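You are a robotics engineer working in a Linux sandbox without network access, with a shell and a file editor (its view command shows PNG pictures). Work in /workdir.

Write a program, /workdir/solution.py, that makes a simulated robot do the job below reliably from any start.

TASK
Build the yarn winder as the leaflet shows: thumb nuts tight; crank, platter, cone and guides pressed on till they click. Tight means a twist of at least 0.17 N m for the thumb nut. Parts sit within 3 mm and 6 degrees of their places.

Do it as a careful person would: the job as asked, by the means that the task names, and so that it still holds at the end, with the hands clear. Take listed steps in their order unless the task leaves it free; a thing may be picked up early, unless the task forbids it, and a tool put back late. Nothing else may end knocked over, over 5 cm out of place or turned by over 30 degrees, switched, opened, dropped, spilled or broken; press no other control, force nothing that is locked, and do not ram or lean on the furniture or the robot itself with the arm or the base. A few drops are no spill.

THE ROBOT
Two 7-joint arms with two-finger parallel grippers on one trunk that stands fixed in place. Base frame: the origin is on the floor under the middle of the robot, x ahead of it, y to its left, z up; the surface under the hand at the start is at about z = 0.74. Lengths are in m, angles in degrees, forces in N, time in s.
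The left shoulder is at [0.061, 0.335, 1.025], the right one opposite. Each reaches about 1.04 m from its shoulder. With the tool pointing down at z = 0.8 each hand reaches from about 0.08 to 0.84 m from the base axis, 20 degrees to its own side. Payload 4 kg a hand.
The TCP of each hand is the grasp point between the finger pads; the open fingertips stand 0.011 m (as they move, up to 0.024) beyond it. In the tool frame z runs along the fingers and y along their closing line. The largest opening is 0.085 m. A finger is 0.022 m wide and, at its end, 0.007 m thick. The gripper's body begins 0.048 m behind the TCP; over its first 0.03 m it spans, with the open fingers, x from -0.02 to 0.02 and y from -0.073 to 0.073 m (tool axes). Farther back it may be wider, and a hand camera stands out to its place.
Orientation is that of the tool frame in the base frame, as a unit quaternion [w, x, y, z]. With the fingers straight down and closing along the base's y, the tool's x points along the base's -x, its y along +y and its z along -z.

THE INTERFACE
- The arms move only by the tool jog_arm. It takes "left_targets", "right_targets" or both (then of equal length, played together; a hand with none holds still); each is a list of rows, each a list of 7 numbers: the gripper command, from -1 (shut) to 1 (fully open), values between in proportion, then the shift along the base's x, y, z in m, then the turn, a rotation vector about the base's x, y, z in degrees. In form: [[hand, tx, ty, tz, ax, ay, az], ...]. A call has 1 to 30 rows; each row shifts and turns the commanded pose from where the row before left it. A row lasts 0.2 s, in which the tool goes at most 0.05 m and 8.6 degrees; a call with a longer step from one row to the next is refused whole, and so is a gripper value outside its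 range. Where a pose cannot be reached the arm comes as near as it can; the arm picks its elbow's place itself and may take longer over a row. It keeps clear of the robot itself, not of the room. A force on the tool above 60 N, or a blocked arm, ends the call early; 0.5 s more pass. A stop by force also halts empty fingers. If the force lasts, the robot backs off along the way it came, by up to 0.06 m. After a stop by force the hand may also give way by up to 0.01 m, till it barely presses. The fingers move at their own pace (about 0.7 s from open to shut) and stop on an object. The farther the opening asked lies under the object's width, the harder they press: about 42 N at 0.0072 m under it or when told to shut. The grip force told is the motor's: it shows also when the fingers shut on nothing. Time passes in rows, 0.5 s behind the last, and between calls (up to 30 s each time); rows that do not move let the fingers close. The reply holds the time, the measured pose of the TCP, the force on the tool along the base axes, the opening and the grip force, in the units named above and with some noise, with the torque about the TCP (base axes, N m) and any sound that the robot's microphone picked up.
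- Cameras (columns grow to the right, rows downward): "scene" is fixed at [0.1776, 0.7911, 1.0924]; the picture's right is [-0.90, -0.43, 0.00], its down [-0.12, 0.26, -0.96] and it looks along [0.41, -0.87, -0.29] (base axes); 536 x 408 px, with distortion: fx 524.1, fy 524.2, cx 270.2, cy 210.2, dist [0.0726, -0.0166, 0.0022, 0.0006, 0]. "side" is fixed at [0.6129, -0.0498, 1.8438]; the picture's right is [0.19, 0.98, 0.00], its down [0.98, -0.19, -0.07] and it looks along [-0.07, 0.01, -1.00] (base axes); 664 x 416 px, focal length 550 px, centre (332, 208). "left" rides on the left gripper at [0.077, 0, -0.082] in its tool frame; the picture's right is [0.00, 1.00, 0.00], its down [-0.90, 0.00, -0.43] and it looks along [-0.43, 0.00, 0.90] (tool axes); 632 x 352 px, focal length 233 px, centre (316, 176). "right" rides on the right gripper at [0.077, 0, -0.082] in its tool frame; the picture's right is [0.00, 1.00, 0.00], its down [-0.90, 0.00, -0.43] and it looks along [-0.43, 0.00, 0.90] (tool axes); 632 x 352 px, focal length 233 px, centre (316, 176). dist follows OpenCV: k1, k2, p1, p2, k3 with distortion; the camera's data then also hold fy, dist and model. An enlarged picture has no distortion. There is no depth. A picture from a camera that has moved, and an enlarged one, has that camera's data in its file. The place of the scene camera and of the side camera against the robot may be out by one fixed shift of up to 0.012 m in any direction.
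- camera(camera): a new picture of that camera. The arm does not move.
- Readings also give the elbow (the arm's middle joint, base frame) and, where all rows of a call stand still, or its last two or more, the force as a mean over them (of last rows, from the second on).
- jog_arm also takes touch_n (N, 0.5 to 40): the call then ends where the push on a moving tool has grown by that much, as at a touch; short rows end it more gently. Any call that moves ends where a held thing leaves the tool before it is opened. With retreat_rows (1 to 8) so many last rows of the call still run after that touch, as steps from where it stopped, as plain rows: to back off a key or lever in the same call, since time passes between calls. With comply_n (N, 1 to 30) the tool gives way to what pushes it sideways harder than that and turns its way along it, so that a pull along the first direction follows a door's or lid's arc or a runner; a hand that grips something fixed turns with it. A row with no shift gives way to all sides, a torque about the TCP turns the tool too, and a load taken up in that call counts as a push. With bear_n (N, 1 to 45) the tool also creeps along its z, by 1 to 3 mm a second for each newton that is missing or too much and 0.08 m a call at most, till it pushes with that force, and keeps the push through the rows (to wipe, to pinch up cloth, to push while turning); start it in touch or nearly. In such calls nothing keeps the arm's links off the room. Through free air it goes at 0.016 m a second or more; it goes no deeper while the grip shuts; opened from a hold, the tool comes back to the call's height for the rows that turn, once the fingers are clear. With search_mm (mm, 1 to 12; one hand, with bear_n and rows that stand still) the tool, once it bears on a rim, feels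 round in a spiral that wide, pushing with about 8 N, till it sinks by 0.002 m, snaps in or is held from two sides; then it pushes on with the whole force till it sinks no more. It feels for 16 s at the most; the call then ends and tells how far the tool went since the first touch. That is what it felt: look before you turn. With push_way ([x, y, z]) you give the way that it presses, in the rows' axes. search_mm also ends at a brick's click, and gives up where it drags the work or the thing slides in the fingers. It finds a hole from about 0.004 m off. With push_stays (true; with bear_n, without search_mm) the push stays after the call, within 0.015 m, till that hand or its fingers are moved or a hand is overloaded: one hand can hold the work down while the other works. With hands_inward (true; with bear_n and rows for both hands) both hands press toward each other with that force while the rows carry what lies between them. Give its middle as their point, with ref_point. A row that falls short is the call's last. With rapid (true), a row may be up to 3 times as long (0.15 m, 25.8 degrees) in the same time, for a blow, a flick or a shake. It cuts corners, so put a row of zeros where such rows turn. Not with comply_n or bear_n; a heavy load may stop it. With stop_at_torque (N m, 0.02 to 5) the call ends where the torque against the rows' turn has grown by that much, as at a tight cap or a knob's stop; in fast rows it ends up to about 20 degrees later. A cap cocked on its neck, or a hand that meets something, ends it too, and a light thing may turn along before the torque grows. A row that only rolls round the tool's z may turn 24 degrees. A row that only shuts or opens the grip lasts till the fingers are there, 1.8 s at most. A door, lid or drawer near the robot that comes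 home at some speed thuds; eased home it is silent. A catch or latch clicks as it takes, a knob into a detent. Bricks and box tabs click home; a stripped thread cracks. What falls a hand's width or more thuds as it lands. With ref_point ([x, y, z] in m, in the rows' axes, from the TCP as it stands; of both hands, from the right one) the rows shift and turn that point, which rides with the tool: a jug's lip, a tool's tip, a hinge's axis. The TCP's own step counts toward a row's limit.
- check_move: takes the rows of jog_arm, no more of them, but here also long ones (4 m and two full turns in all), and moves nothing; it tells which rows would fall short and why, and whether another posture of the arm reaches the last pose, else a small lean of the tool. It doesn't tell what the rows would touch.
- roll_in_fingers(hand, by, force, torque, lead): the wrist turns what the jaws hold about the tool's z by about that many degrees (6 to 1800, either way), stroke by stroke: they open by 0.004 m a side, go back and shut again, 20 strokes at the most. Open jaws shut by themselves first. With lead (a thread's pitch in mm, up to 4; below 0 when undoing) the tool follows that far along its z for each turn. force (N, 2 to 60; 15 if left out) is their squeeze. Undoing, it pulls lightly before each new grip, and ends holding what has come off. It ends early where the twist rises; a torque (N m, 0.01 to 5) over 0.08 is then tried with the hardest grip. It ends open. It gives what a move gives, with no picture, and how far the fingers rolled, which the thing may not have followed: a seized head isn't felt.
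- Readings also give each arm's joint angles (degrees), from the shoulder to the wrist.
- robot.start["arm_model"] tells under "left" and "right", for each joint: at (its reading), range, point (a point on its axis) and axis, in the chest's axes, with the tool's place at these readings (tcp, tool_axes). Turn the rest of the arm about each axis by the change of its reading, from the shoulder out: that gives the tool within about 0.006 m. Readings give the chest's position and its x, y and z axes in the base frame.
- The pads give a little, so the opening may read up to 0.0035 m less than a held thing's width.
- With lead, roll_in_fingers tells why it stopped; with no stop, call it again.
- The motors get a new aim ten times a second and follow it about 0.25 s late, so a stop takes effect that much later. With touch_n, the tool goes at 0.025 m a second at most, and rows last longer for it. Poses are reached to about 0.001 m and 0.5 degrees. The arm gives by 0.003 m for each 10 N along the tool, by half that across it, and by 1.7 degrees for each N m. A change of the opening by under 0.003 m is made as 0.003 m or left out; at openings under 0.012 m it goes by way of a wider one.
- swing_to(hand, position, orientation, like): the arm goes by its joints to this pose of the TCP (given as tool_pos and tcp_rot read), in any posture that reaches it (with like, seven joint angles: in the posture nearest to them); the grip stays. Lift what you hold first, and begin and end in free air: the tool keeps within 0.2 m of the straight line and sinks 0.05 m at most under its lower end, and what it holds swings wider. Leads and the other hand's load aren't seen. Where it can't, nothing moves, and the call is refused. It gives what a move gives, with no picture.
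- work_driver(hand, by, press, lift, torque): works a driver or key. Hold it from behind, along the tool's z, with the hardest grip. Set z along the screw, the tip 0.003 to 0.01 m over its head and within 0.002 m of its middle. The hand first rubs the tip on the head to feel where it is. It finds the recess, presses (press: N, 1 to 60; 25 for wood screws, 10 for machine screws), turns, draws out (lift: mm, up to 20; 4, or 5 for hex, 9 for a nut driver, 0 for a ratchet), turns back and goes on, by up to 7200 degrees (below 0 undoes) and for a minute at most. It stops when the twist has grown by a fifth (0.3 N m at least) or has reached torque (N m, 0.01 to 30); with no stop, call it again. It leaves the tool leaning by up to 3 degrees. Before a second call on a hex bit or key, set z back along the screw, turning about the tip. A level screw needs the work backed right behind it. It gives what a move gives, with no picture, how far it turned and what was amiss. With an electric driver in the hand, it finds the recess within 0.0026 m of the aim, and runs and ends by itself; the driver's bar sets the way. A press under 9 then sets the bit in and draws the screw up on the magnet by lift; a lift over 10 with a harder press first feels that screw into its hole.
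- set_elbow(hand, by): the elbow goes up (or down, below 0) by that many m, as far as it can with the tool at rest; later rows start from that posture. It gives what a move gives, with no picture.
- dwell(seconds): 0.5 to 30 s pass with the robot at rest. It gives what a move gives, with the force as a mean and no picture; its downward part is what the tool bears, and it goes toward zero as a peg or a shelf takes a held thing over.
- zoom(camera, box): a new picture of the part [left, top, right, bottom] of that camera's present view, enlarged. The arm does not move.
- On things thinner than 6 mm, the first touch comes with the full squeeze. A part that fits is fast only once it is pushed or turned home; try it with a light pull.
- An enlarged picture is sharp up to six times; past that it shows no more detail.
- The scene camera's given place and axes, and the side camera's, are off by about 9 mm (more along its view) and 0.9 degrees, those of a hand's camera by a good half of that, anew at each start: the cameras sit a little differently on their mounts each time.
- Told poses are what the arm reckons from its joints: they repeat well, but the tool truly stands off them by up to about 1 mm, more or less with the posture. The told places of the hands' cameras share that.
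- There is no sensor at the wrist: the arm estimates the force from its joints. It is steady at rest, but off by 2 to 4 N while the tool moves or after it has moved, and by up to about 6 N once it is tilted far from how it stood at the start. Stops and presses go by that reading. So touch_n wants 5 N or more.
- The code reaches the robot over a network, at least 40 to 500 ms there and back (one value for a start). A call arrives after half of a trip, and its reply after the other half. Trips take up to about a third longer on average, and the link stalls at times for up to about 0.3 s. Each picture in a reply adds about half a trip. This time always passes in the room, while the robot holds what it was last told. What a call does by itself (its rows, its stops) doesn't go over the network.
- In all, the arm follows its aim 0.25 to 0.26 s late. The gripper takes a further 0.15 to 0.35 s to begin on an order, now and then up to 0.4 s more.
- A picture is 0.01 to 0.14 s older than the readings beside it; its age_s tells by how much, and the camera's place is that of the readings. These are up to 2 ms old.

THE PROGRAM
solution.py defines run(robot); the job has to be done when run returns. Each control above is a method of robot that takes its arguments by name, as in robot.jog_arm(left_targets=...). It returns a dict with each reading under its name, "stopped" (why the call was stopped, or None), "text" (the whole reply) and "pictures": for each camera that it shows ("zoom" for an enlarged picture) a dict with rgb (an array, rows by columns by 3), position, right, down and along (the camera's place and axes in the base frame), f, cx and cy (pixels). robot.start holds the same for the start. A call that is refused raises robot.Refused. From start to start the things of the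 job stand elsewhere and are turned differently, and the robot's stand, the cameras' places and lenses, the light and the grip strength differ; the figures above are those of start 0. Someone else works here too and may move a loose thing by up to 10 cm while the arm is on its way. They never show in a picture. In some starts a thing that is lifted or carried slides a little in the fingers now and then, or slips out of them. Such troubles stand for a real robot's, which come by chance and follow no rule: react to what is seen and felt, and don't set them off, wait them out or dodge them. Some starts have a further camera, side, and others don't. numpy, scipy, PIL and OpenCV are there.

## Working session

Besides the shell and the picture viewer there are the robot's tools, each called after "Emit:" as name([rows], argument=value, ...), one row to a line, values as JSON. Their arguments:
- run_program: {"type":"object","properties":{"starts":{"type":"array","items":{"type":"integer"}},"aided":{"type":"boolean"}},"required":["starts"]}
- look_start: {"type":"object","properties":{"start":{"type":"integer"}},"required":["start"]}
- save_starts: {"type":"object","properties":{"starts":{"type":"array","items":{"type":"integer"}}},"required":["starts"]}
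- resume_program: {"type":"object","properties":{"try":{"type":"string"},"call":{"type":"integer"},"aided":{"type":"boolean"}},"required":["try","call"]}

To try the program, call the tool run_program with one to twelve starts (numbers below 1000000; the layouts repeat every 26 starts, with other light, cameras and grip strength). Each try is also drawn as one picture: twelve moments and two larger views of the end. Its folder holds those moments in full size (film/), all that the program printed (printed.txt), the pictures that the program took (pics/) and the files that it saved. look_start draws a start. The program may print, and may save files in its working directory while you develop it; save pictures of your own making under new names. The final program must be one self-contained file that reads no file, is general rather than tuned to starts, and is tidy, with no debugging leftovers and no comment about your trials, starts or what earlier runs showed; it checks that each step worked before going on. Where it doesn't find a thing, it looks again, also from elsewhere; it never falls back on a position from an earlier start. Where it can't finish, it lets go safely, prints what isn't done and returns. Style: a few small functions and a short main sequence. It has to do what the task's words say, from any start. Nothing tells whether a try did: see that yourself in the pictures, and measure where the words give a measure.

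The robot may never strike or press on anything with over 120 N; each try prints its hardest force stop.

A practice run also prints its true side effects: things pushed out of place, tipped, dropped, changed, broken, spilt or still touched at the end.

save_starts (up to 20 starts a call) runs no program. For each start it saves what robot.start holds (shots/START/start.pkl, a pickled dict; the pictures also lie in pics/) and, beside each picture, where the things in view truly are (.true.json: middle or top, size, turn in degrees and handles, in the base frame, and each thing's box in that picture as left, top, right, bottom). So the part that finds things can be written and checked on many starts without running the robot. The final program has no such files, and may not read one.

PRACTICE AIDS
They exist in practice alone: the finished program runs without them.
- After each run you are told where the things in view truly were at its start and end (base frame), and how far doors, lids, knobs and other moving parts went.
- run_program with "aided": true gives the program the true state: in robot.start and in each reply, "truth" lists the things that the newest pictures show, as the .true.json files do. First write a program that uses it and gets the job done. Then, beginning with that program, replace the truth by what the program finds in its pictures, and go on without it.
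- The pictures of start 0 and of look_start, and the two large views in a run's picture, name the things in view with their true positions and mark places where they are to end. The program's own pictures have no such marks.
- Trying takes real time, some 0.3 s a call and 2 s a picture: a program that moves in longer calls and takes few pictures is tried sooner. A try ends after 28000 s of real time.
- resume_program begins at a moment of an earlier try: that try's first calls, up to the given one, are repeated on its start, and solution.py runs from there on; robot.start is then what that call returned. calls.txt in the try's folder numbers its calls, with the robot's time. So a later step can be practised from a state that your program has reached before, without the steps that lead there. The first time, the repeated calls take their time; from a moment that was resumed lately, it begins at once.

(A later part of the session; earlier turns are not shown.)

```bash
    base = refine(BASE, np.eye(4), [view], (6, 4, 3, 2, 1.5, 1), (2, 0.3))
    note('base', base, agreement(BASE, base, [view]))
    if agreement(BASE, base, [view]) > 0.6:
        hand.bench = hand.bench @ frame(base[:3, 3]) @ spin(heading(base[:, 0]))


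def insert(bench, hand, goals):
    """Put the load on its pin or into its hole, feeling round for it if it doesn't go on at once."""
    part = hand.load
    for _ in range(3):
        goal = carry(bench, hand, goals, part.lead_in + HOVER)
        if gauge(hand) < 4 * MM:
            break
    sight_base(hand)
    ring = [(0, 0)] + [(radius, angle) for radius in (1.3, 2.6) for angle in range(0, 360, int(78 / radius))]
    for radius, angle in ring:
        aim = nudged(goal, apply(spin(angle), (radius * MM, 0, 0)))
        short = lower(hand, aim, part.lead_in + HOVER / 2)
        for _ in range(3 if part.teeth else 0):
            if part.play < short < 13 * MM:
                aim = aim @ spin(100 / part.teeth)
                short = lower(hand, aim, 13 * MM)
        if short < part.play:
            return
        hand.move(raised(hand.pose, part.lead_in + HOVER / 2 - short), stride=0.003)
    raise Setback(f"the {part.name} does not go on")


def press(hand):
    """Push straight down, harder each time, till a click is heard."""
    start = hand.pose
    for force, stride in ((20, 0.001), (32, 0.001), (40, 0.002)):
        if not hand.clicked:
            hand.jog(raised(start, -29 * stride), stride=stride, touch_n=force)
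    return hand.clicked


def put_on(bench, part):
    """Fetch a part and leave it on its seat; with the fingers upright, one that clicks is pressed home at once."""
    goals = seats(bench, part)
    hand = fetch(bench, part, goals)
    hand.clicked = False
    insert(bench, hand, goals)
    if part.fastening == "snap" and not is_crank(part) and tilt(hand.pose @ DOWN) < 35:
        press(hand)
    part.fast = part.fastening == "snap" and hand.clicked
    let_go(hand)
    confirm(hand, part, part.pose)


def upright(point, opening, angle):
    """The tool's pose with the fingers straight down and their tips at this point."""
    return frame(point + fingertip(opening) * MM * UP) @ spin(angle) @ DOWN


def reach_down(bench, hand, point, opening):
    """Bring the fingertips to 10 mm over a point, turned so that they have ease and room. Returns the pose at the point."""
    obstacles = bench.obstacles()
    tool = min((upright(point, opening, angle) for angle in range(0, 360, 15)),
               key=lambda pose: hand.strain(pose) - 100 * clearance(apply(raised(pose, 0.01), hand_skin(opening)), obstacles))
    bench.travel(hand, raised(tool, STAND_OFF))
    hand.open_to(opening)
    hand.move(raised(tool, 0.01), stride=0.01, pause=1)
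    return tool


def tighten(bench, hand, nut):
    """Run a thumb nut down its stud till it resists with the torque twice running."""
    point, opening, resisted = nut.seat[:3, 3] + 9.5 * MM * UP, nut.grips[0].width + 11, 0
    reach_down(bench, hand, point + 6 * MM * UP, opening)
    for _ in range(8):
        hand.jog(upright(point, opening, heading(-hand.pose[:, 0])), stride=0.003, touch_n=TOUCH)
        stopped = hand.call("roll_in_fingers", hand=hand.name, by=1800, lead=1, torque=TORQUE)
        resisted = resisted + 1 if "torque asked" in str(stopped) else 0
        hand.open_to(opening)
        if resisted == 2:
            break
    nut.fast = resisted == 2
    hand.move(raised(hand.pose, STAND_OFF), stride=0.015)
    hand.open_to(FULL_OPENING)


def swivel(bench, hand, crank):
    """Take the crank by its hub as it sits on the shaft, turn it as the leaflet shows and press it home."""
    def way(hold):
        return np.array([nudged(crank.pose @ hold.pose, turn=angle * UP) for angle in np.linspace(0, askew(crank), 10)])

    hubs = [Hold(upright(8 * MM * UP, 24, angle), 24) for angle in (0, 180)]
    pinch(bench, crank, hand, crank.pose, min(hubs, key=lambda hold: hand.strain(way(hold)).max()))
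    hand.clicked = False
    hand.move(*way(hand.hold)[1:], pause=2)
    crank.fast = press(hand)
    let_go(hand)


def click_home(bench, hand, part):
    """Press a part that sits loosely on its seat with the shut fingertips."""
    top = part.corners[norm(part.corners[:, :2], axis=1) < 0.02, 2].max()
    tool = reach_down(bench, hand, apply(part.pose, top * UP), 0)
    hand.clicked = False
    hand.jog(raised(tool, -5 * MM), stride=0.0015, touch_n=TOUCH)
    part.fast = press(hand)
    hand.move(raised(tool, STAND_OFF), stride=0.015)
    hand.open_to(FULL_OPENING)


def install(bench, part):
    """One attempt at a step of the leaflet, from wherever the part is."""
    bench.locate(part)
    if off_seat(part) > part.play + MM:
        put_on(bench, part)
    if off_seat(part) > part.play + 2 * MM:
        raise Setback(f"the {part.name} is not on its seat")
    if part.fastening and not part.fast:
        fasten = tighten if part.fastening == "thread" else swivel if is_crank(part) else click_home
        fasten(bench, bench.working, part)
        confirm(bench.working, part, part.seat)
        if not part.fast or off_seat(part) > 4 * MM:
            raise Setback(f"the {part.name} is not fast")
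    part.done = True


def recover(bench):
    """Come clear of the work after a setback, with empty fingers."""
    hand = bench.working
    if hand.holding:
        hand.jog(hand.lifted(hand.pose, hand.pose[2, 3] + 0.03), stride=0.01)
        set_down(bench, hand)
    if hand.load:
        hand.load.pose, hand.load = None, None
    if hand.pose[2, 3] < 0.2:
        hand.jog(backed(hand.pose, 0.03), stride=0.01)
    hand.open_to(FULL_OPENING)
E
cat > dev/e4.py <<'E'
def body(b):
    if not EMBED:
        b.find_base();V=[]
        for h in b.hands: V+=b.calibrate(h)
        b.find_parts(V)
        checkpoint(b,'surveyed')
    for part in b.parts:
        if part.done: continue
        for attempt in range(8):
            try:
                if attempt: recover(b);checkpoint(b,f'setback {part.name} {attempt}')
                install(b,part);break
            except Setback as s:
                print(str(s)[:70]);note('SETBACK',s)
        else: print('NOT DONE',part.name);return
        checkpoint(b,'placed '+part.name)
    b.park();print('ALL DONE')
def run(robot): harness(robot,body)
E
python3 - <<'E'
f='/workdir/dev/harness.py';s=open(f).read()
s=s.replace("P=[(p.pose, p.seated, p.seat) for p in b.parts], W=b.working and b.hands.index(b.working)","P=[(p.pose, p.done, p.fast) for p in b.parts], W=b.hands.index(b.working)")
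s=s.replace("""    for p, (pose, seated, seat) in zip(b.parts, S['P']):
        p.pose, p.seated = pose, seated
        if seated or p.teeth: p.seat = seat
""","""    for p, (pose, done, fast) in zip(b.parts, S['P']):
        p.pose, p.done, p.fast = pose, done, fast is True
""").replace("b.working = None if S['W'] is None else b.hands[S['W']]","b.working = b.hands[S['W'] or 0]")
s=s.replace("""            try: r = getattr(s.robot, name)(**k)
            except s.Refused as e:
""","""            try: r = getattr(s.robot, name)(**k)
            except s.Refused as e:
                s.n -= 1
""").replace("s.log(s.n, name, hn, desc, 'REFUSED'","s.log('   #', name, hn, desc, 'REFUSED'")
open(f,'w').write(s)
E
cat > /tmp/t6.py <<'E'
exec(open('/workdir/dev/off.py').read())
S,P,view=logged('015_start1');b=restore(Fake(None),S['surveyed']);h=b.hands[1]
a=np.array([12,55,0,45,30,92,-122.]);p=h.pose_at(a);print(h.posture(p),h.posture(np.array([p,p])),h.strain(p),h.strain(np.array([p,p])))
for p in b.parts:
    t=time.time();n=len(holds(p));t1=time.time();w=plan(p,spun(p,p.seat),b.hands,b.obstacles(but=p));print(p.name,n,round(t1-t,1),round(time.time()-t1,1),w and (w[0].name,w[2].width,fmt(w[2].pose),w[2].cost))
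    p.pose=p.seat
E
OMP_NUM_THREADS=1 python3 /tmp/t6.py
```

```text
[  12.   55.    0.   45.   30.   92. -122.] [[  12.   55.    0.   45.   30.   92. -122.]
 [  12.   55.    0.   45.   30.   92. -122.]] 0.093025 [0.093 0.093]
idler gear 1076 0.7 0.7 ('left', 21, '[-0.0, -0.0, 36.8] z[0.0, 0.0] t180.0 h-90.0', np.float64(0.8235294117647058))
small gear 1514 0.9 0.2 ('left', 14, '[-0.0, -0.0, 49.7] z[0.0, 0.0] t180.0 h-90.0', np.float64(0.0))
large gear 1472 0.8 0.0 ('right', 14, '[-0.0, -0.0, 49.7] z[0.0, 0.0] t180.0 h-90.0', np.float64(0.0))
gear plate 3552 1.3 0.2 ('right', 40, '[-0.0, -3.1, 20.6] z[0.0, 10.0] t170.0 h90.0', np.float64(0.04000000000000001))
left thumb nut 1018 0.4 1.7 ('left', 24.5, '[-0.0, -0.0, 30.3] z[0.0, 0.0] t180.0 h-90.0', np.float64(0.8))
right thumb nut 1018 0.3 2.4 ('right', 24.5, '[-0.0, -0.0, 30.3] z[0.0, 0.0] t180.0 h-90.0', np.float64(0.8))
crank 12352 6.2 4.9 None
platter 1174 1.2 0.2 ('right', 18, '[-0.0, -0.0, 46.1] z[0.0, 0.0] t180.0 h-90.0', np.float64(0.33333333333333326))
winding cone 1612 0.8 1.4 ('right', 32, '[-0.0, -18.7, 72.6] z[0.0, 80.0] t100.0 h-90.0', np.float64(1.781818181818182))
far yarn guide 936 0.4 0.1 ('left', 16, '[-0.0, -0.0, 107.2] z[0.0, 0.0] t180.0 h-90.0', np.float64(0.0))
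near yarn guide 936 0.4 0.0 ('right', 16, '[-0.0, -0.0, 107.2] z[0.0, 0.0] t180.0 h-90.0', np.float64(0.0))
```

```bash
cd /workdir; ls; wc -l src/*; cat src/10_geometry.py src/20_kit.py
```

```text
__pycache__
dev
pics
runs
shots
solution.py
src
start0
  111 src/10_geometry.py
  169 src/20_kit.py
  158 src/30_vision.py
  158 src/40_hand.py
   79 src/50_calib.py
  126 src/60_search.py
  107 src/65_plan.py
  105 src/70_bench.py
  299 src/80_work.py
 1312 total
"""Builds the yarn winder in the order of its leaflet.

The hand cameras are calibrated on the winder's base. Each part is then found by its colour, located by
fitting its outline, picked up, measured again in the fingers and set on its seat. A part that lies badly
is first stood up on a free spot. Poses are 4 x 4 matrices in m; the kit's drawings are in mm.
"""
from dataclasses import dataclass, field, replace
from functools import cache
from itertools import product

import cv2
import numpy as np
from numpy.linalg import inv, norm
from scipy.optimize import least_squares
from scipy.spatial import ConvexHull
from scipy.spatial.transform import Rotation

MM = 0.001
UP = np.array([0.0, 0.0, 1.0])


class Setback(Exception):
    """A step did not work out; it can be tried again."""


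# ---------------------------------------------------------------- geometry

def frame(shift=(0, 0, 0), turn=(0, 0, 0)):
    """The pose with this origin and this rotation vector (degrees)."""
    pose = np.eye(4)
    pose[:3, :3] = cv2.Rodrigues(np.radians(turn))[0]
    pose[:3, 3] = shift
    return pose


def spin(degrees):
    return frame(turn=(0, 0, degrees))


def pitch(degrees):
    return frame(turn=(0, degrees, 0))


def nudged(pose, shift=(0, 0, 0), turn=(0, 0, 0)):
    """The pose shifted, and turned about its own origin, in the axes that it is given in."""
    return frame(pose[:3, 3] + shift, turn) @ frame(-pose[:3, 3]) @ pose


def turn_between(start, end):
    return Rotation.from_matrix(end[:3, :3] @ start[:3, :3].T).as_rotvec(degrees=True)


def tilt(pose):
    return np.degrees(np.arccos(np.clip(pose[2, 2], -1, 1)))


def heading(vector):
    return np.degrees(np.arctan2(vector[1], vector[0]))


def wrapped(angle, period=360):
    return (angle + period / 2) % period - period / 2


def apply(pose, points):
    return np.asarray(points) @ pose[:3, :3].T + pose[:3, 3]


def lathe(*profile, x=0, y=0):
    """The corners of a convex body of revolution, from (radius, height) pairs in mm."""
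    angles = np.linspace(0, 2 * np.pi, 36, endpoint=False)
    return MM * np.array([(x + r * np.cos(a), y + r * np.sin(a), z) for r, z in profile for a in angles])


def block(xs, ys, zs):
    return MM * np.array(list(product(xs, ys, zs)), float)


def slab(half_outline, zs):
    """The corners of a prism that is symmetric in y, from the (x, y) points of one half in mm."""
    return MM * np.array([(x, side * y, z) for x, y in half_outline for side in (-1, 1) for z in zs], float)


class Hull:
    """A convex obstacle."""

    def __init__(self, corners):
        self.low, self.high = corners.min(0), corners.max(0)
        self.faces = np.unique(ConvexHull(corners).equations.round(5), axis=0)


def clearance(points, hulls, enough=0.04):
    """About the least distance from the points to the hulls, up to enough; below 0 inside one."""
    least, low, high = enough, points.min(0), points.max(0)
    for hull in hulls:
        if max((hull.low - high).max(), (low - hull.high).max()) < least:
            near = points[np.maximum(hull.low - points, points - hull.high).max(1) < least]
            least = (near @ hull.faces[:, :3].T + hull.faces[:, 3]).max(1).min(initial=least)
    return least


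def skin(solid, spacing):
    """Points spread over the surface of a convex solid."""
    points = []
    for corners in solid[ConvexHull(solid).simplices]:
        n = int(np.ptp(corners, axis=0).max() / spacing * 1.5) + 1
        points += [np.array([i, j, n - i - j]) @ corners / n for i in range(n + 1) for j in range(n + 1 - i)]
    points = np.array(points)
    kept = np.unique(np.round(points / spacing), axis=0, return_index=True)[1]
    return np.vstack([points[kept], solid[::1 + len(solid) // 20]])

# ---------------------------------------------------------------- the kit

# Colours as ranges of hue (degrees), saturation and value, after white balance on the board.
BOARD_RGB = np.array([100.0, 110.0, 116.0])
RED = (-14, 14, 0.40, 1, 15, 999)
BLUE = (207, 232, 0.42, 1, 15, 999)
YELLOW = (41, 62, 0.52, 1, 30, 999)
BRASS = (37, 56, 0.52, 1, 25, 999)
GLINT = (46, 70, 0.25, 1, 190, 999)
PINK = (-42, -14, 0.35, 1, 25, 999)
CREAM = (10, 80, 0, 0.24, 125, 999)
STEEL = (0, 360, 0, 0.075, 105, 999)
CHARCOAL = (0, 360, 0, 0.10, 0, 95)
BLACK = (0, 360, 0, 0.30, 0, 48)
BEECH = (20, 33, 0.46, 1, 50, 999)


@dataclass
class Grip:
    """Where a part is pinched: along an upright line between two heights (mm, in the part's axes)."""
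    width: float
    heights: tuple
    at: tuple = (0, 0)
    spins: tuple = (90,)  # directions in which the hand may stand; a round part needs only one


@dataclass
class Side:
    """The edges that show inside a part's outline, from above or from below."""
    faces: list = ()  # flat faces, each in convex pieces
    holes: list = ()


@dataclass(eq=False)
class Part:
    """A part's drawing and seat, and where it was last seen."""
    name: str
    colours: list
    body: list  # convex solids
    grips: list = ()
    seat: np.ndarray = None  # its final pose, from the middle of the base's top
    lead_in: float = 0  # how far above its seat it meets its pin or hole
    stands: list = ()  # the ways in which it lies steadily, the likeliest first
    leans: list = ()  # other ways in which it can come to lie
    detail: list = None  # a finer drawing than the body, where there is one
    top: Side = field(default_factory=Side)
    bottom: Side = field(default_factory=Side)
    flanks: list = field(default_factory=list)  # solids against which the outline is not to be trusted
    paint: list = None  # pairs of colours and solids, unless it is of one colour all over; it is spotted by the first
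    teeth: int = 0
    round: bool = True
    fastening: str = None  # "thread" or "snap"
    play: float = 2.5 * MM  # how far above its seat it may stop before it is fastened
    pose: np.ndarray = None
    fast: bool = False
    done: bool = False

    def __post_init__(self):
        self.detail, self.rests = self.detail or self.body, [*self.stands, *self.leans]
        self.corners = np.vstack(self.body)
        self.middle = (self.corners.min(0) + self.corners.max(0)) / 2
        self.radius = norm(self.corners - self.middle, axis=1).max()
        self.skin = np.vstack([skin(solid, 8 * MM) for solid in self.body])
        self.patches = [(colours, np.vstack([skin(solid, 5 * MM) for solid in solids]))
                        for colours, solids in self.paint or [(self.colours, self.body)]]
        self.marks = self.patches[0][1]


def tipped(*angles):
    return [pitch(angle) for angle in angles]


def rolled(*angles):
    return [frame(turn=(side * angle, 0, 0)) for angle in angles for side in (-1, 1)]


def place(x, y, z, angle=0):
    return frame(MM * np.array([x, y, z]), angle * UP)


def gear(name, colour, teeth, y, stands, leans, shaft=True):
    """A gear of module 3 with a hub and, on two of them, a shaft."""
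    r = 1.5 * teeth
    tooth = slab([(r - 3.5, 2.5), (r, 1.87), (r + 2.68, 0.67)], (0, 10))
    boss = [lathe((10.5, 0), (10.5, 19.5), (10.1, 19.9))] + [lathe((6.95, 0), (6.95, 48.9), (5.9, 50))] * shaft
    wheel = [lathe((r - 3.28, 0), (r - 3.28, 10))] + [apply(spin(360 * k / teeth), tooth) for k in range(teeth)]
    grips = [Grip(14, (21, 49)) if shaft else Grip(21, (11, 19.5)), Grip(2 * r + 5, (0, 10))]
    return Part(name, [colour], [lathe((r + 2.3, 0), (r + 2.3, 10))] + boss, grips, place(0, y, 2), 18 * MM, stands, leans,
                detail=wheel + boss, teeth=teeth,
                top=Side([[solid[solid[:, 2] > 0] for solid in wheel]], [] if shaft else [lathe((3.25, 19.9))]),
                bottom=Side([[solid[solid[:, 2] == 0] for solid in wheel]], [lathe((3.25, 0))]))


def gear_plate():
    holes = [lathe((r, 6), y=y) for y, r in ((-96, 3.8), (-42, 7.8), (55, 7.8), (96, 3.8))]
    grips = [Grip(40, (0, 6), (0, y), (90, 270)) for y in (0, -20, 20)]
    body = [block((-20, 20), (-110, 110), (0, 6))]
    return Part("gear plate", [STEEL], body, grips, place(0, -18, 22), 30 * MM,
                tipped(0), [place(0, 0, 12)] + rolled(10) + tipped(-25, 25),
                detail=[block((-20, 20), (-110, 110), (5.8, 6))], top=Side(holes=holes), flanks=body, round=False)


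def thumb_nut(name, y):
    return Part(name, [BRASS, GLINT], [lathe((12.2, 4), (12.2, 14)), lathe((7, 0), (7, 4))], [Grip(24.5, (4, 14))],
                place(0, y, 28), 14 * MM, tipped(0, 90), tipped(22, 55, 125, 158, 180),
                top=Side([[lathe((12, 14))]], [lathe((3.3, 14))]),
                bottom=Side([[lathe((12, 4))], [lathe((7, 0))]], [lathe((3.3, 0))]), fastening="thread", play=8.5 * MM)


def crank():
    hub = lathe((11.9, 0), (11.9, 12.2))
    arm = slab([(-11.9, 7.4), (-6, 12.3), (49, 8.4), (52.8, 7.4), (55.1, 3.3)], (12.2, 18.7))
    knob = lathe((4.3, 18.7), (9.7, 35.4), (9.15, 47.7), (7.1, 49.8), x=45.4)
    grips = [Grip(67, (12, 18.5), (21.6, 0), (90, 270)), Grip(24, (2, 18), spins=(0, 180)),
             Grip(19.2, (33, 48), (45.4, 0), range(0, 360, 30)), Grip(24, (1, 10), spins=(90, 270))]
    return Part("crank", [CHARCOAL, BLACK, BEECH], [hub, arm, knob], grips, place(0, -60, 40, -90), 12 * MM,
                rolled(90), rolled(70, 110, 40) + tipped(16, -147), paint=[([BEECH], [knob]), ([CHARCOAL, BLACK], [hub, arm])],
                round=False, fastening="snap", play=5 * MM)


def platter():
    body = [lathe((30.3, 14), (30.3, 19), (29.3, 20)), lathe((9, 20), (9, 36), (8, 38)), lathe((12, 0), (12, 14))]
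    grips = [Grip(18, (21, 36)), Grip(60.5, (14, 20)), Grip(24, (1, 13))]
    return Part("platter", [CREAM], body, grips, place(0, 37, 40), 12 * MM, tipped(0, 141), tipped(14, 33, 60, 90, 120, 180),
                top=Side([[lathe((29.6, 19.8))], [lathe((8, 38))]]),
                bottom=Side([[lathe((30, 14))], [lathe((12, 0))]], [lathe((7.2, 0))]), fastening="snap", play=5 * MM)


def winding_cone():
    body = [lathe((19.1, 0), (19.1, 18.5)), lathe((18.5, 18.5), (13.3, 81.2)),
            lathe((13.3, 81.2), (15.6, 86), (14.8, 87.8), (13.6, 90.1))]
    return Part("winding cone", [PINK], body, [Grip(32, (52, 87)), Grip(36, (20, 50))], place(0, 37, 60), 18 * MM,
                tipped(92, 0), tipped(70, 115, 180), fastening="snap", play=5 * MM)


def yarn_guide(name, x):
    head = [lathe((4.95, 97), (8, 102.5), (8, 105.7), (7.4, 106.8)), lathe((5.9, 86.2), (8, 89.2), (8, 92.1), (4.95, 97))]
    return Part(name, [CREAM, STEEL], head + [lathe((4, 0), (4, 86.2))], [Grip(16, (88, 105))], place(x, 122, -12), 12 * MM,
                tipped(87.5), tipped(0, 70, 102), paint=[([CREAM, STEEL], head)], fastening="snap", play=7 * MM)


def kit():
    """The parts in the order of the leaflet."""
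    return [gear("idler gear", YELLOW, 14, -2.5, tipped(0, 90), tipped(15, 45, 125, 160, 180), shaft=False),
            gear("small gear", RED, 12, 37, tipped(0, 108), tipped(17, 45, 80, 135, 180)),
            gear("large gear", BLUE, 24, -60, tipped(0, 129), tipped(14, 35, 60, 95, 155)),
            gear_plate(), thumb_nut("left thumb nut", 78), thumb_nut("right thumb nut", -114),
            crank(), platter(), winding_cone(), yarn_guide("far yarn guide", 36), yarn_guide("near yarn guide", -36)]


BASE = Part("base", [CREAM], [block((-59.8, 59.8), (-139.8, 139.8), (-1, -0.8))], round=False,
            top=Side(holes=[lathe((4.6, -0.5), x=x, y=122) for x in (-36, 36)]), flanks=[block((-60, 60), (-140, 140), (-16, -1))])

# What stands round the base, from the middle of its top.
TABLE_Z, BOARD_Z = -26 * MM, -16 * MM
BOARD = block((-115, 185), (-430, 430), (-60, -16))
LEAFLET = Hull(MM * np.array([(x, y, z) for x, z in ((182, -26), (372, 242), (400, 242), (400, -26)) for y in (-250, 250)]))
WORKING_AREA = Hull(block((-300, 340), (-580, 600), (-50, 50)))
FIXTURES = [LEAFLET] + [Hull(solid) for solid in (
    BOARD,
    block((-330, 400), (-900, 600), (-90, -26)),  # table
    block((-60, 60), (-140, 140), (-20, 0)),  # base
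    block((-115, 55), (-605, -505), (-30, -4)),  # tray
    block((-37, -13), (-362, -354), (-20, -4)),  # the crank's rest
    *[block((110, 160), (y - 7, y + 7), (-20, -4)) for y in (-81, 65)],  # the plate's rests
    *[lathe((12, -20), (12, 0), x=95, y=y) for y in (-375, 375)],  # the guides' holders
    *[lathe((4, -5), (4, 20), y=y) for y in (-60, -2.5, 37)],  # pins
    *[lathe((r, -5), (r, z), y=y) for y in (-114, 78) for r, z in ((7, 22), (3, 42))],  # studs
)]
```

```bash
cd /workdir; cat src/30_vision.py src/40_hand.py
```

```text
# ---------------------------------------------------------------- seeing

class View:
    """A picture from a hand's camera, placed and balanced with what is known of that camera."""

    def __init__(self, picture, hand, opening, masked=True):
        self.picture, self.hand, self.opening = picture, hand, opening
        self.told = inv(hand.bench) @ camera_pose(picture)
        self.pose = self.told @ hand.mount
        self.tool = self.told @ inv(hand.camera)
        self.f, self.centre = picture["f"], np.array([picture["cx"], picture["cy"]]) - 0.5
        self.rgb = cv2.GaussianBlur(picture["rgb"] * hand.gain.astype(np.float32), (0, 0), 0.7)
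        self.hsv = cv2.cvtColor(self.rgb, cv2.COLOR_RGB2HSV)
        self.size = np.array(self.rgb.shape[1::-1])
        self.fingers = self.silhouette(fingers(opening) * masked, self.tool)
        self.fingers = cv2.dilate(self.fingers, np.ones((int(self.f / 100) * 2 + 1,) * 2))
        self.masks = {}

    def renewed(self, masked=True):
        return View(self.picture, self.hand, self.opening, masked)

    def project(self, points):
        local = apply(inv(self.pose), points)
        return self.f * local[..., :2] / np.maximum(local[..., 2:], 0.01) + self.centre

    def at_height(self, pixel, z):
        ray = self.pose[:3, :3] @ np.append((pixel - self.centre) / self.f, 1)
        return self.pose[:3, 3] + ray * (z - self.pose[2, 3]) / ray[2]

    def scale(self, point):
        """Pixels a metre at this point."""
        return self.f / max(apply(inv(self.pose), point)[2], 0.01)

    def shows(self, pixels):
        """Which pixels are inside the picture and not behind the fingers."""
        inside = ((pixels > 3) & (pixels < self.size - 4)).all(-1)
        return inside & (read(self.fingers, pixels) == 0)

    def silhouette(self, solids, pose):
        image = np.zeros(self.size[::-1], np.uint8)
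        for solid in solids:
            pixels = np.clip(self.project(apply(pose, solid)), -1e4, 1e4)
            cv2.fillConvexPoly(image, cv2.convexHull(np.round(16 * pixels).astype(np.int32)), 1, shift=4)
        return image

    def mask(self, *colours):
        if colours not in self.masks:
            h, s, v = cv2.split(self.hsv)
            found = [((h - h0) % 360 <= h1 - h0) & (s >= s0) & (s <= s1) & (v >= v0) & (v <= v1)
                     for h0, h1, s0, s1, v0, v1 in colours]
            self.masks[colours] = (np.any(found, 0) & (self.fingers == 0)).astype(np.float32)
        return self.masks[colours]


def camera_pose(picture):
    axes = np.column_stack([picture[axis] for axis in ("right", "down", "along")])
    return frame(picture["position"], Rotation.from_matrix(axes).as_rotvec(degrees=True))


def read(image, pixels):
    columns, rows = np.moveaxis(np.round(np.clip(pixels, 0, np.array(image.shape[1::-1]) - 1)).astype(int), -1, 0)
    return image[rows, columns]


def rim(view, solid):
    """Points round a convex solid's silhouette, and the outward normals there in the picture."""
    pixels = view.project(solid)
    first = cv2.convexHull(pixels.astype(np.float32), returnPoints=False)[:, 0]
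    second = np.roll(first, -1)
    sides = pixels[second] - pixels[first]
    lengths = norm(sides, axis=1) + 1e-9
    ends = np.cumsum(lengths)
    along = np.linspace(0, ends[-1], int(np.clip(ends[-1] / 3, 8, 300)), endpoint=False)
    k = np.searchsorted(ends, along, side="right")
    share = ((ends[k] - along) / lengths[k])[:, None]
    return share * solid[first[k]] + (1 - share) * solid[second[k]], sides[k, ::-1] * (1, -1) / lengths[k, None]


def contour(view, pose, solids, others):
    """The points of the solids' common outline that the others don't cover, with their normals."""
    points, normals = map(np.vstack, zip(*[rim(view, apply(pose, solid)) for solid in solids]))
    outer = read(view.silhouette(solids + others, pose), view.project(points) + 1.6 * normals) == 0
    return points[outer], normals[outer]


def outline(view, part, pose, fine=True):
    """The visible points of a part's outline, faces and holes, with normals that point out of its material."""
    found = [contour(view, pose, part.detail if fine else part.body, part.flanks)]
    height = (apply(inv(pose), view.pose[:3, 3]) - part.middle)[2]
    if fine and abs(height) > 0.04:
        side, sign = (part.top, 1) if height > 0 else (part.bottom, -1)
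        for face in side.faces:
            nearer = [solid for solid in part.body if (sign * (solid - face[0][0]))[:, 2].max() > MM]
            found.append(contour(view, pose, face, nearer))
        found += [(points, -normals) for points, normals in (rim(view, apply(pose, hole)) for hole in side.holes)]
    points, normals = map(np.vstack, zip(*found))
    shown = view.shows(view.project(points))
    return points[shown], normals[shown]


def edges(view, part, points, normals, reach):
    """The pixel within reach (m) of each outline point where the part's edge is, and how clear that edge is."""
    reach = max(reach * view.scale(points.mean(0)), 1.5)
    step = max(reach / 10, 0.5)
    n, pad = int(reach / step), 4
    offsets = step * np.arange(-n - pad, n + pad + 1)
    pixels = view.project(points)
    x, y = np.float32(pixels[:, None] + normals[:, None] * offsets[:, None]).transpose(2, 0, 1)
    colour, own = (cv2.remap(image, x, y, cv2.INTER_LINEAR, borderMode=cv2.BORDER_REPLICATE)
                   for image in (view.rgb, view.mask(*part.colours)))
    change = norm(np.gradient(colour, axis=1), axis=2) * 2
    span = np.arange(pad, pad + 2 * n + 1)
    ending = np.mean([own[:, span - k] - own[:, span + k] for k in range(1, pad + 1)], 0)
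    clarity = change[:, span] / (change[:, span] + 25) * (0.3 + np.clip(ending, -0.2, 0.7))
    best = np.argmax(clarity * np.exp(-0.5 * (offsets[span] / reach) ** 2), 1)
    index = np.arange(len(best))
    before, peak, after = (change[index, span[best] + k] for k in (-1, 0, 1))
    shift = offsets[span[best]] + step * np.clip(0.5 * (after - before) / np.maximum(2 * peak - before - after, 1e-3), -1, 1)
    found = pixels + normals * shift[:, None]
    return found, np.minimum(clarity[index, best] / 0.25, 1) * view.shows(found)


def refine(part, pose, views, reaches=(3, 2, 1.5, 1, 1), slack=(20, 30), fine=True):
    """Move a pose till the part's outline lies on the edges in the views. Slack is its doubt in mm and degrees."""
    guess, middle = pose, frame(part.middle)
    doubt = np.concatenate([np.broadcast_to(slack[0], 3) * MM, np.radians(np.broadcast_to(slack[1], 3))])
    for reach in MM * np.array(reaches):
        centred = pose @ middle
        rows = [np.diag(1 / doubt)]
        wanted = [np.concatenate([(guess @ middle - centred)[:3, 3], np.radians(turn_between(pose, guess))]) / doubt]
        for view in views:
            points, normals = outline(view, part, pose, fine)
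            if len(points) < 8:
                continue
            found, weights = edges(view, part, points, normals, reach)
            pixels, scale = view.project(points), view.scale(centred[:3, 3])
            miss = ((found - pixels) * normals).sum(1)
            slope = np.column_stack([normals, -((pixels - view.centre) * normals).sum(1) / view.f]) @ view.pose[:3, :3].T
            slope *= view.f / apply(inv(view.pose), points)[:, 2:]
            weights = np.sqrt(weights / (1 + (miss / max(reach * scale / 3, 0.6)) ** 2)) / 2
            rows.append(np.hstack([slope, np.cross(points - centred[:3, 3], slope)]) * weights[:, None])
            wanted.append(miss * weights)
        change = np.linalg.lstsq(np.vstack(rows), np.concatenate(wanted), rcond=None)[0]
        pose = nudged(centred, change[:3], np.degrees(change[3:])) @ inv(middle)
    return pose


def agreement(part, pose, views, fine=True):
    """The share of the part's visible outline that the views bear out; 0 if they hardly show it."""
    hits = []
    for view in views:
        points, normals = outline(view, part, pose, fine)
        if len(points) >= 8:
            found, weights = edges(view, part, points, normals, 1.5 * MM)
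            near = norm(found - view.project(points), axis=1) < max(0.6 * MM * view.scale(points.mean(0)), 1.1)
            hits.extend(np.minimum(2 * weights, 1) * near)
    return np.sum(hits) / max(len(hits), 30)

# ---------------------------------------------------------------- the arms

DOWN = pitch(180)
FULL_OPENING = 85
BASE_GUESS = (0.6, 0, 0.766)  # where the first look goes: ahead on the table
UPPER_ARM, FOREARM, WRIST_TO_TCP = 0.4208, 0.3143, 0.309


def fingertip(opening):
    """How far the fingertips stand beyond the TCP (mm); they swing back as they open."""
    return np.sqrt(57 ** 2 - (opening / 2 - 5.5) ** 2) - 33


def fingers(opening):
    """The pads and links of both fingers, in the tool's axes."""
    y, z = opening / 2, fingertip(opening)
    pad = [(y, z), (y + 7, z), (y + 13, z - 8), (y + 14, z - 38), (y, z - 38)]
    link = [(y, z - 37), (y + 29, z - 44), (y + 35, z - 56), (65 + y / 5, -80), (min(y, 14), -80), (min(y, 18), -58)]
    return [MM * np.array([(x, side * y, z) for x in (-width, width) for y, z in shape])
            for width, shape in ((11, pad), (15, link)) for side in (-1, 1)]


@cache
def hand_skin(opening):
    """Points on the fingers, the palm, the cameras and the wrist."""
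    body = [block((-20, 20), (-35, 35), (-100, -48)), block((-53, 0), (-20, 20), (-120, -78)),
            block((50, 97), (-14, 14), (-115, -80)), block((0, 75), (-46, 46), (-165, -135))]
    wrist = lathe((39, -95), (47, -350))
    solids = zip(fingers(opening) + body + [wrist], [5, 5] + [10] * 6 + [20])
    return np.vstack([skin(solid, spacing * MM) for solid, spacing in solids])


class Hand:
    """One arm with its gripper and camera. Its poses are in the bench's axes, which calibration puts on the base."""

    def __init__(self, robot, name):
        self.robot, self.name, self.reading = robot, name, robot.start
        self.side = 1 if name == "left" else -1
        self.signs = np.array([-self.side, 1, self.side, 1, self.side, 1, self.side])
        self.bench = frame(BASE_GUESS)
        self.wide = robot.start["pictures"][name]
        self.camera = inv(self.bench @ self.pose) @ camera_pose(self.wide)
        self.mount, self.gain = np.eye(4), np.ones(3)  # what calibration adds to the camera's told data
        self.grip, self.aim = 1.0, self.bench @ self.pose  # what the hand was last told, in the robot's axes
        self.load, self.hold = None, None  # the part in the fingers, and how it is held
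        self.clicked = False

    def __getitem__(self, key):
        return self.reading[f"{self.name}_{key}"]

    @property
    def pose(self):
        turn = Rotation.from_quat(np.roll(self["tcp_rot"], -1)).as_rotvec(degrees=True)
        return inv(self.bench) @ frame(self["tool_pos"], turn)

    @property
    def opening(self):
        return self["opening"] / MM

    @property
    def holding(self):
        return self.load is not None and self.opening > 0.4 * self.hold.width

    @property
    def shoulder(self):
        return inv(self.bench) @ frame((0.06, 0.33 * self.side, 1.025))

    def call(self, control, **arguments):
        try:
            self.reading = getattr(self.robot, control)(**arguments)
        except self.robot.Refused as refusal:
            raise Setback(f"{control} was refused: {refusal}") from None
        self.clicked |= any(sound in str(self.reading.get("heard")) for sound in ("snap", "click"))
        if self.reading["stopped"] or control == "roll_in_fingers" or "out of reach" in self.reading["text"]:
            self.aim = self.bench @ self.pose
        return self.reading["stopped"]

    def posture(self, poses):
        """The joint angles for a pose, or for a stack of them, with the elbow straight up."""
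        poses = inv(self.shoulder) @ poses
        x, y, z = (poses[..., :3, 3] - WRIST_TO_TCP * poses[..., :3, 2]).T
        bend = np.arccos(np.clip((x * x + y * y + z * z - UPPER_ARM ** 2 - FOREARM ** 2) / (2 * UPPER_ARM * FOREARM), -1, 1))
        lift = np.arctan2(np.hypot(x, y), z) - np.arctan2(FOREARM * np.sin(bend), UPPER_ARM + FOREARM * np.cos(bend))
        undone = Rotation.from_euler("YZ", -np.array([lift + bend, np.arctan2(y, x)]).T).as_matrix()
        across, closing, along = (undone @ poses[..., :3, :3]).T
        wrist = np.arctan2(along[1], along[0]), np.arccos(np.clip(along[2], -1, 1)), np.arctan2(-closing[2], across[2])
        return np.degrees([np.arctan2(y, x), lift, 0 * x, bend, *wrist]).T

    def pose_at(self, angles):
        a = angles
        elbow = self.shoulder @ spin(a[0]) @ pitch(a[1]) @ frame(UPPER_ARM * UP, a[2] * UP) @ pitch(a[3])
        return elbow @ frame(FOREARM * UP, a[4] * UP) @ pitch(a[5]) @ frame(WRIST_TO_TCP * UP, (a[6] + 180) * UP)

    def strain(self, poses):
        """0 for an easy pose; more across the middle, toward the joints' limits and a straight wrist; infinite beyond."""
        _, _, _, bend, twist, flex, roll = np.abs(self.posture(poses)).T
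        excess = np.array([(45 - bend) / 29, (bend - 120) / 20, (twist - 70) / 70, (35 - flex) / 25, (flex - 97) / 15,
                           (roll - 125) / 35, (-self.side * poses[..., 1, 3] - 0.08) / 0.2])
        return np.where(excess.max(0) > 1, np.inf, np.sum(np.maximum(excess, 0) ** 2, 0) + (roll / 400) ** 2)

    def lifted(self, pose, level):
        """The pose raised to this level, and drawn toward the shoulder as far as the arm's reach needs."""
        rise, inward = max(level - pose[2, 3], 0) * UP, (self.shoulder - pose)[:3, 3] * (1, 1, 0)
        poses = np.array([nudged(pose, rise + share * inward) for share in np.arange(0, 0.3, 0.015)])
        _, _, _, bend, _, flex, _ = self.posture(poses).T
        return poses[np.argmax((bend > 14) & (flex < 114))]

    def swing(self, start, end):
        """Go from one posture to another through free air: by the joints or, if that is refused, in small steps."""
        aim = self.bench @ self.pose_at(end)
        orientation = np.roll(Rotation.from_matrix(aim[:3, :3]).as_quat(), 1)
        try:
            stopped = self.call("swing_to", hand=self.name, position=aim[:3, 3].tolist(), orientation=orientation.tolist(),
                                like=(end * self.signs).tolist())
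        except Setback:
            stopped = self.jog(*map(self.pose_at, np.linspace(start, end, 7)[1:]), stride=0.02)
        if stopped:
            raise Setback(f"the {self.name} arm was stopped: {stopped}")
        self.aim = aim

    def jog(self, *path, stride=0.03, pause=0, **options):
        """Move along straight lines through the poses. Returns why the arm stopped early, if it did."""
        rows, aims = [], [self.aim] + [self.bench @ pose for pose in path]
        for start, end in zip(aims, aims[1:]):
            shift, turn = (end - start)[:3, 3], turn_between(start, end)
            count = int(max(norm(shift) / stride, norm(turn) / 8)) + 1
            rows += [[self.grip, *(shift / count).tolist(), *(turn / count).tolist()]] * count
        rows += [[self.grip] + [0.0] * 6] * pause
        for k in range(0, len(rows), 30):
            if self.call("jog_arm", **{f"{self.name}_targets": rows[k:k + 30]}, **options):
                return self.reading["stopped"]
        self.aim = aims[-1]

    def move(self, *path, **options):
        """A jog that is to meet nothing."""
        if self.jog(*path, **options):
            raise Setback(f"the {self.name} arm was stopped: {self.reading['stopped']}")

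    def open_to(self, opening):
        self.grip = float(np.clip(2 * opening / FULL_OPENING - 1, -1, 1))
        self.jog(pause=2)

    def view(self, point=None, radius=None):
        """A picture; with a point, enlarged so that it shows that radius round it."""
        if point is None:
            return View(self.robot.camera(camera=self.name)["pictures"][self.name], self, self.opening)
        size = np.array(self.wide["rgb"].shape[1::-1])
        x, y, z = apply(inv(self.pose @ self.camera @ self.mount), point)
        centre = self.wide["f"] * np.array([x, y]) / z + (self.wide["cx"], self.wide["cy"])
        half = size / 2 * np.clip(2 * self.wide["f"] * radius * norm([x, y, z]) / z ** 2 / size[1], 0.2, 1)
        corner = np.clip(centre - half, 0, size - 2 * half)
        box = np.round([*corner, *(corner + 2 * half)]).astype(int).tolist()
        return View(self.robot.zoom(camera=self.name, box=box)["pictures"]["zoom"], self, self.opening)

    def aimed(self, point, distance, roll, lean):
        """The pose from which the camera sees a point clear of the fingers. Lean is away from the shoulder."""
        pose = spin(heading(point - self.shoulder[:3, 3])) @ pitch(-lean) @ spin(roll) @ DOWN
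        return frame(point - apply(pose @ self.camera, distance * np.array([0, -0.17, 0.985]))) @ pose
```

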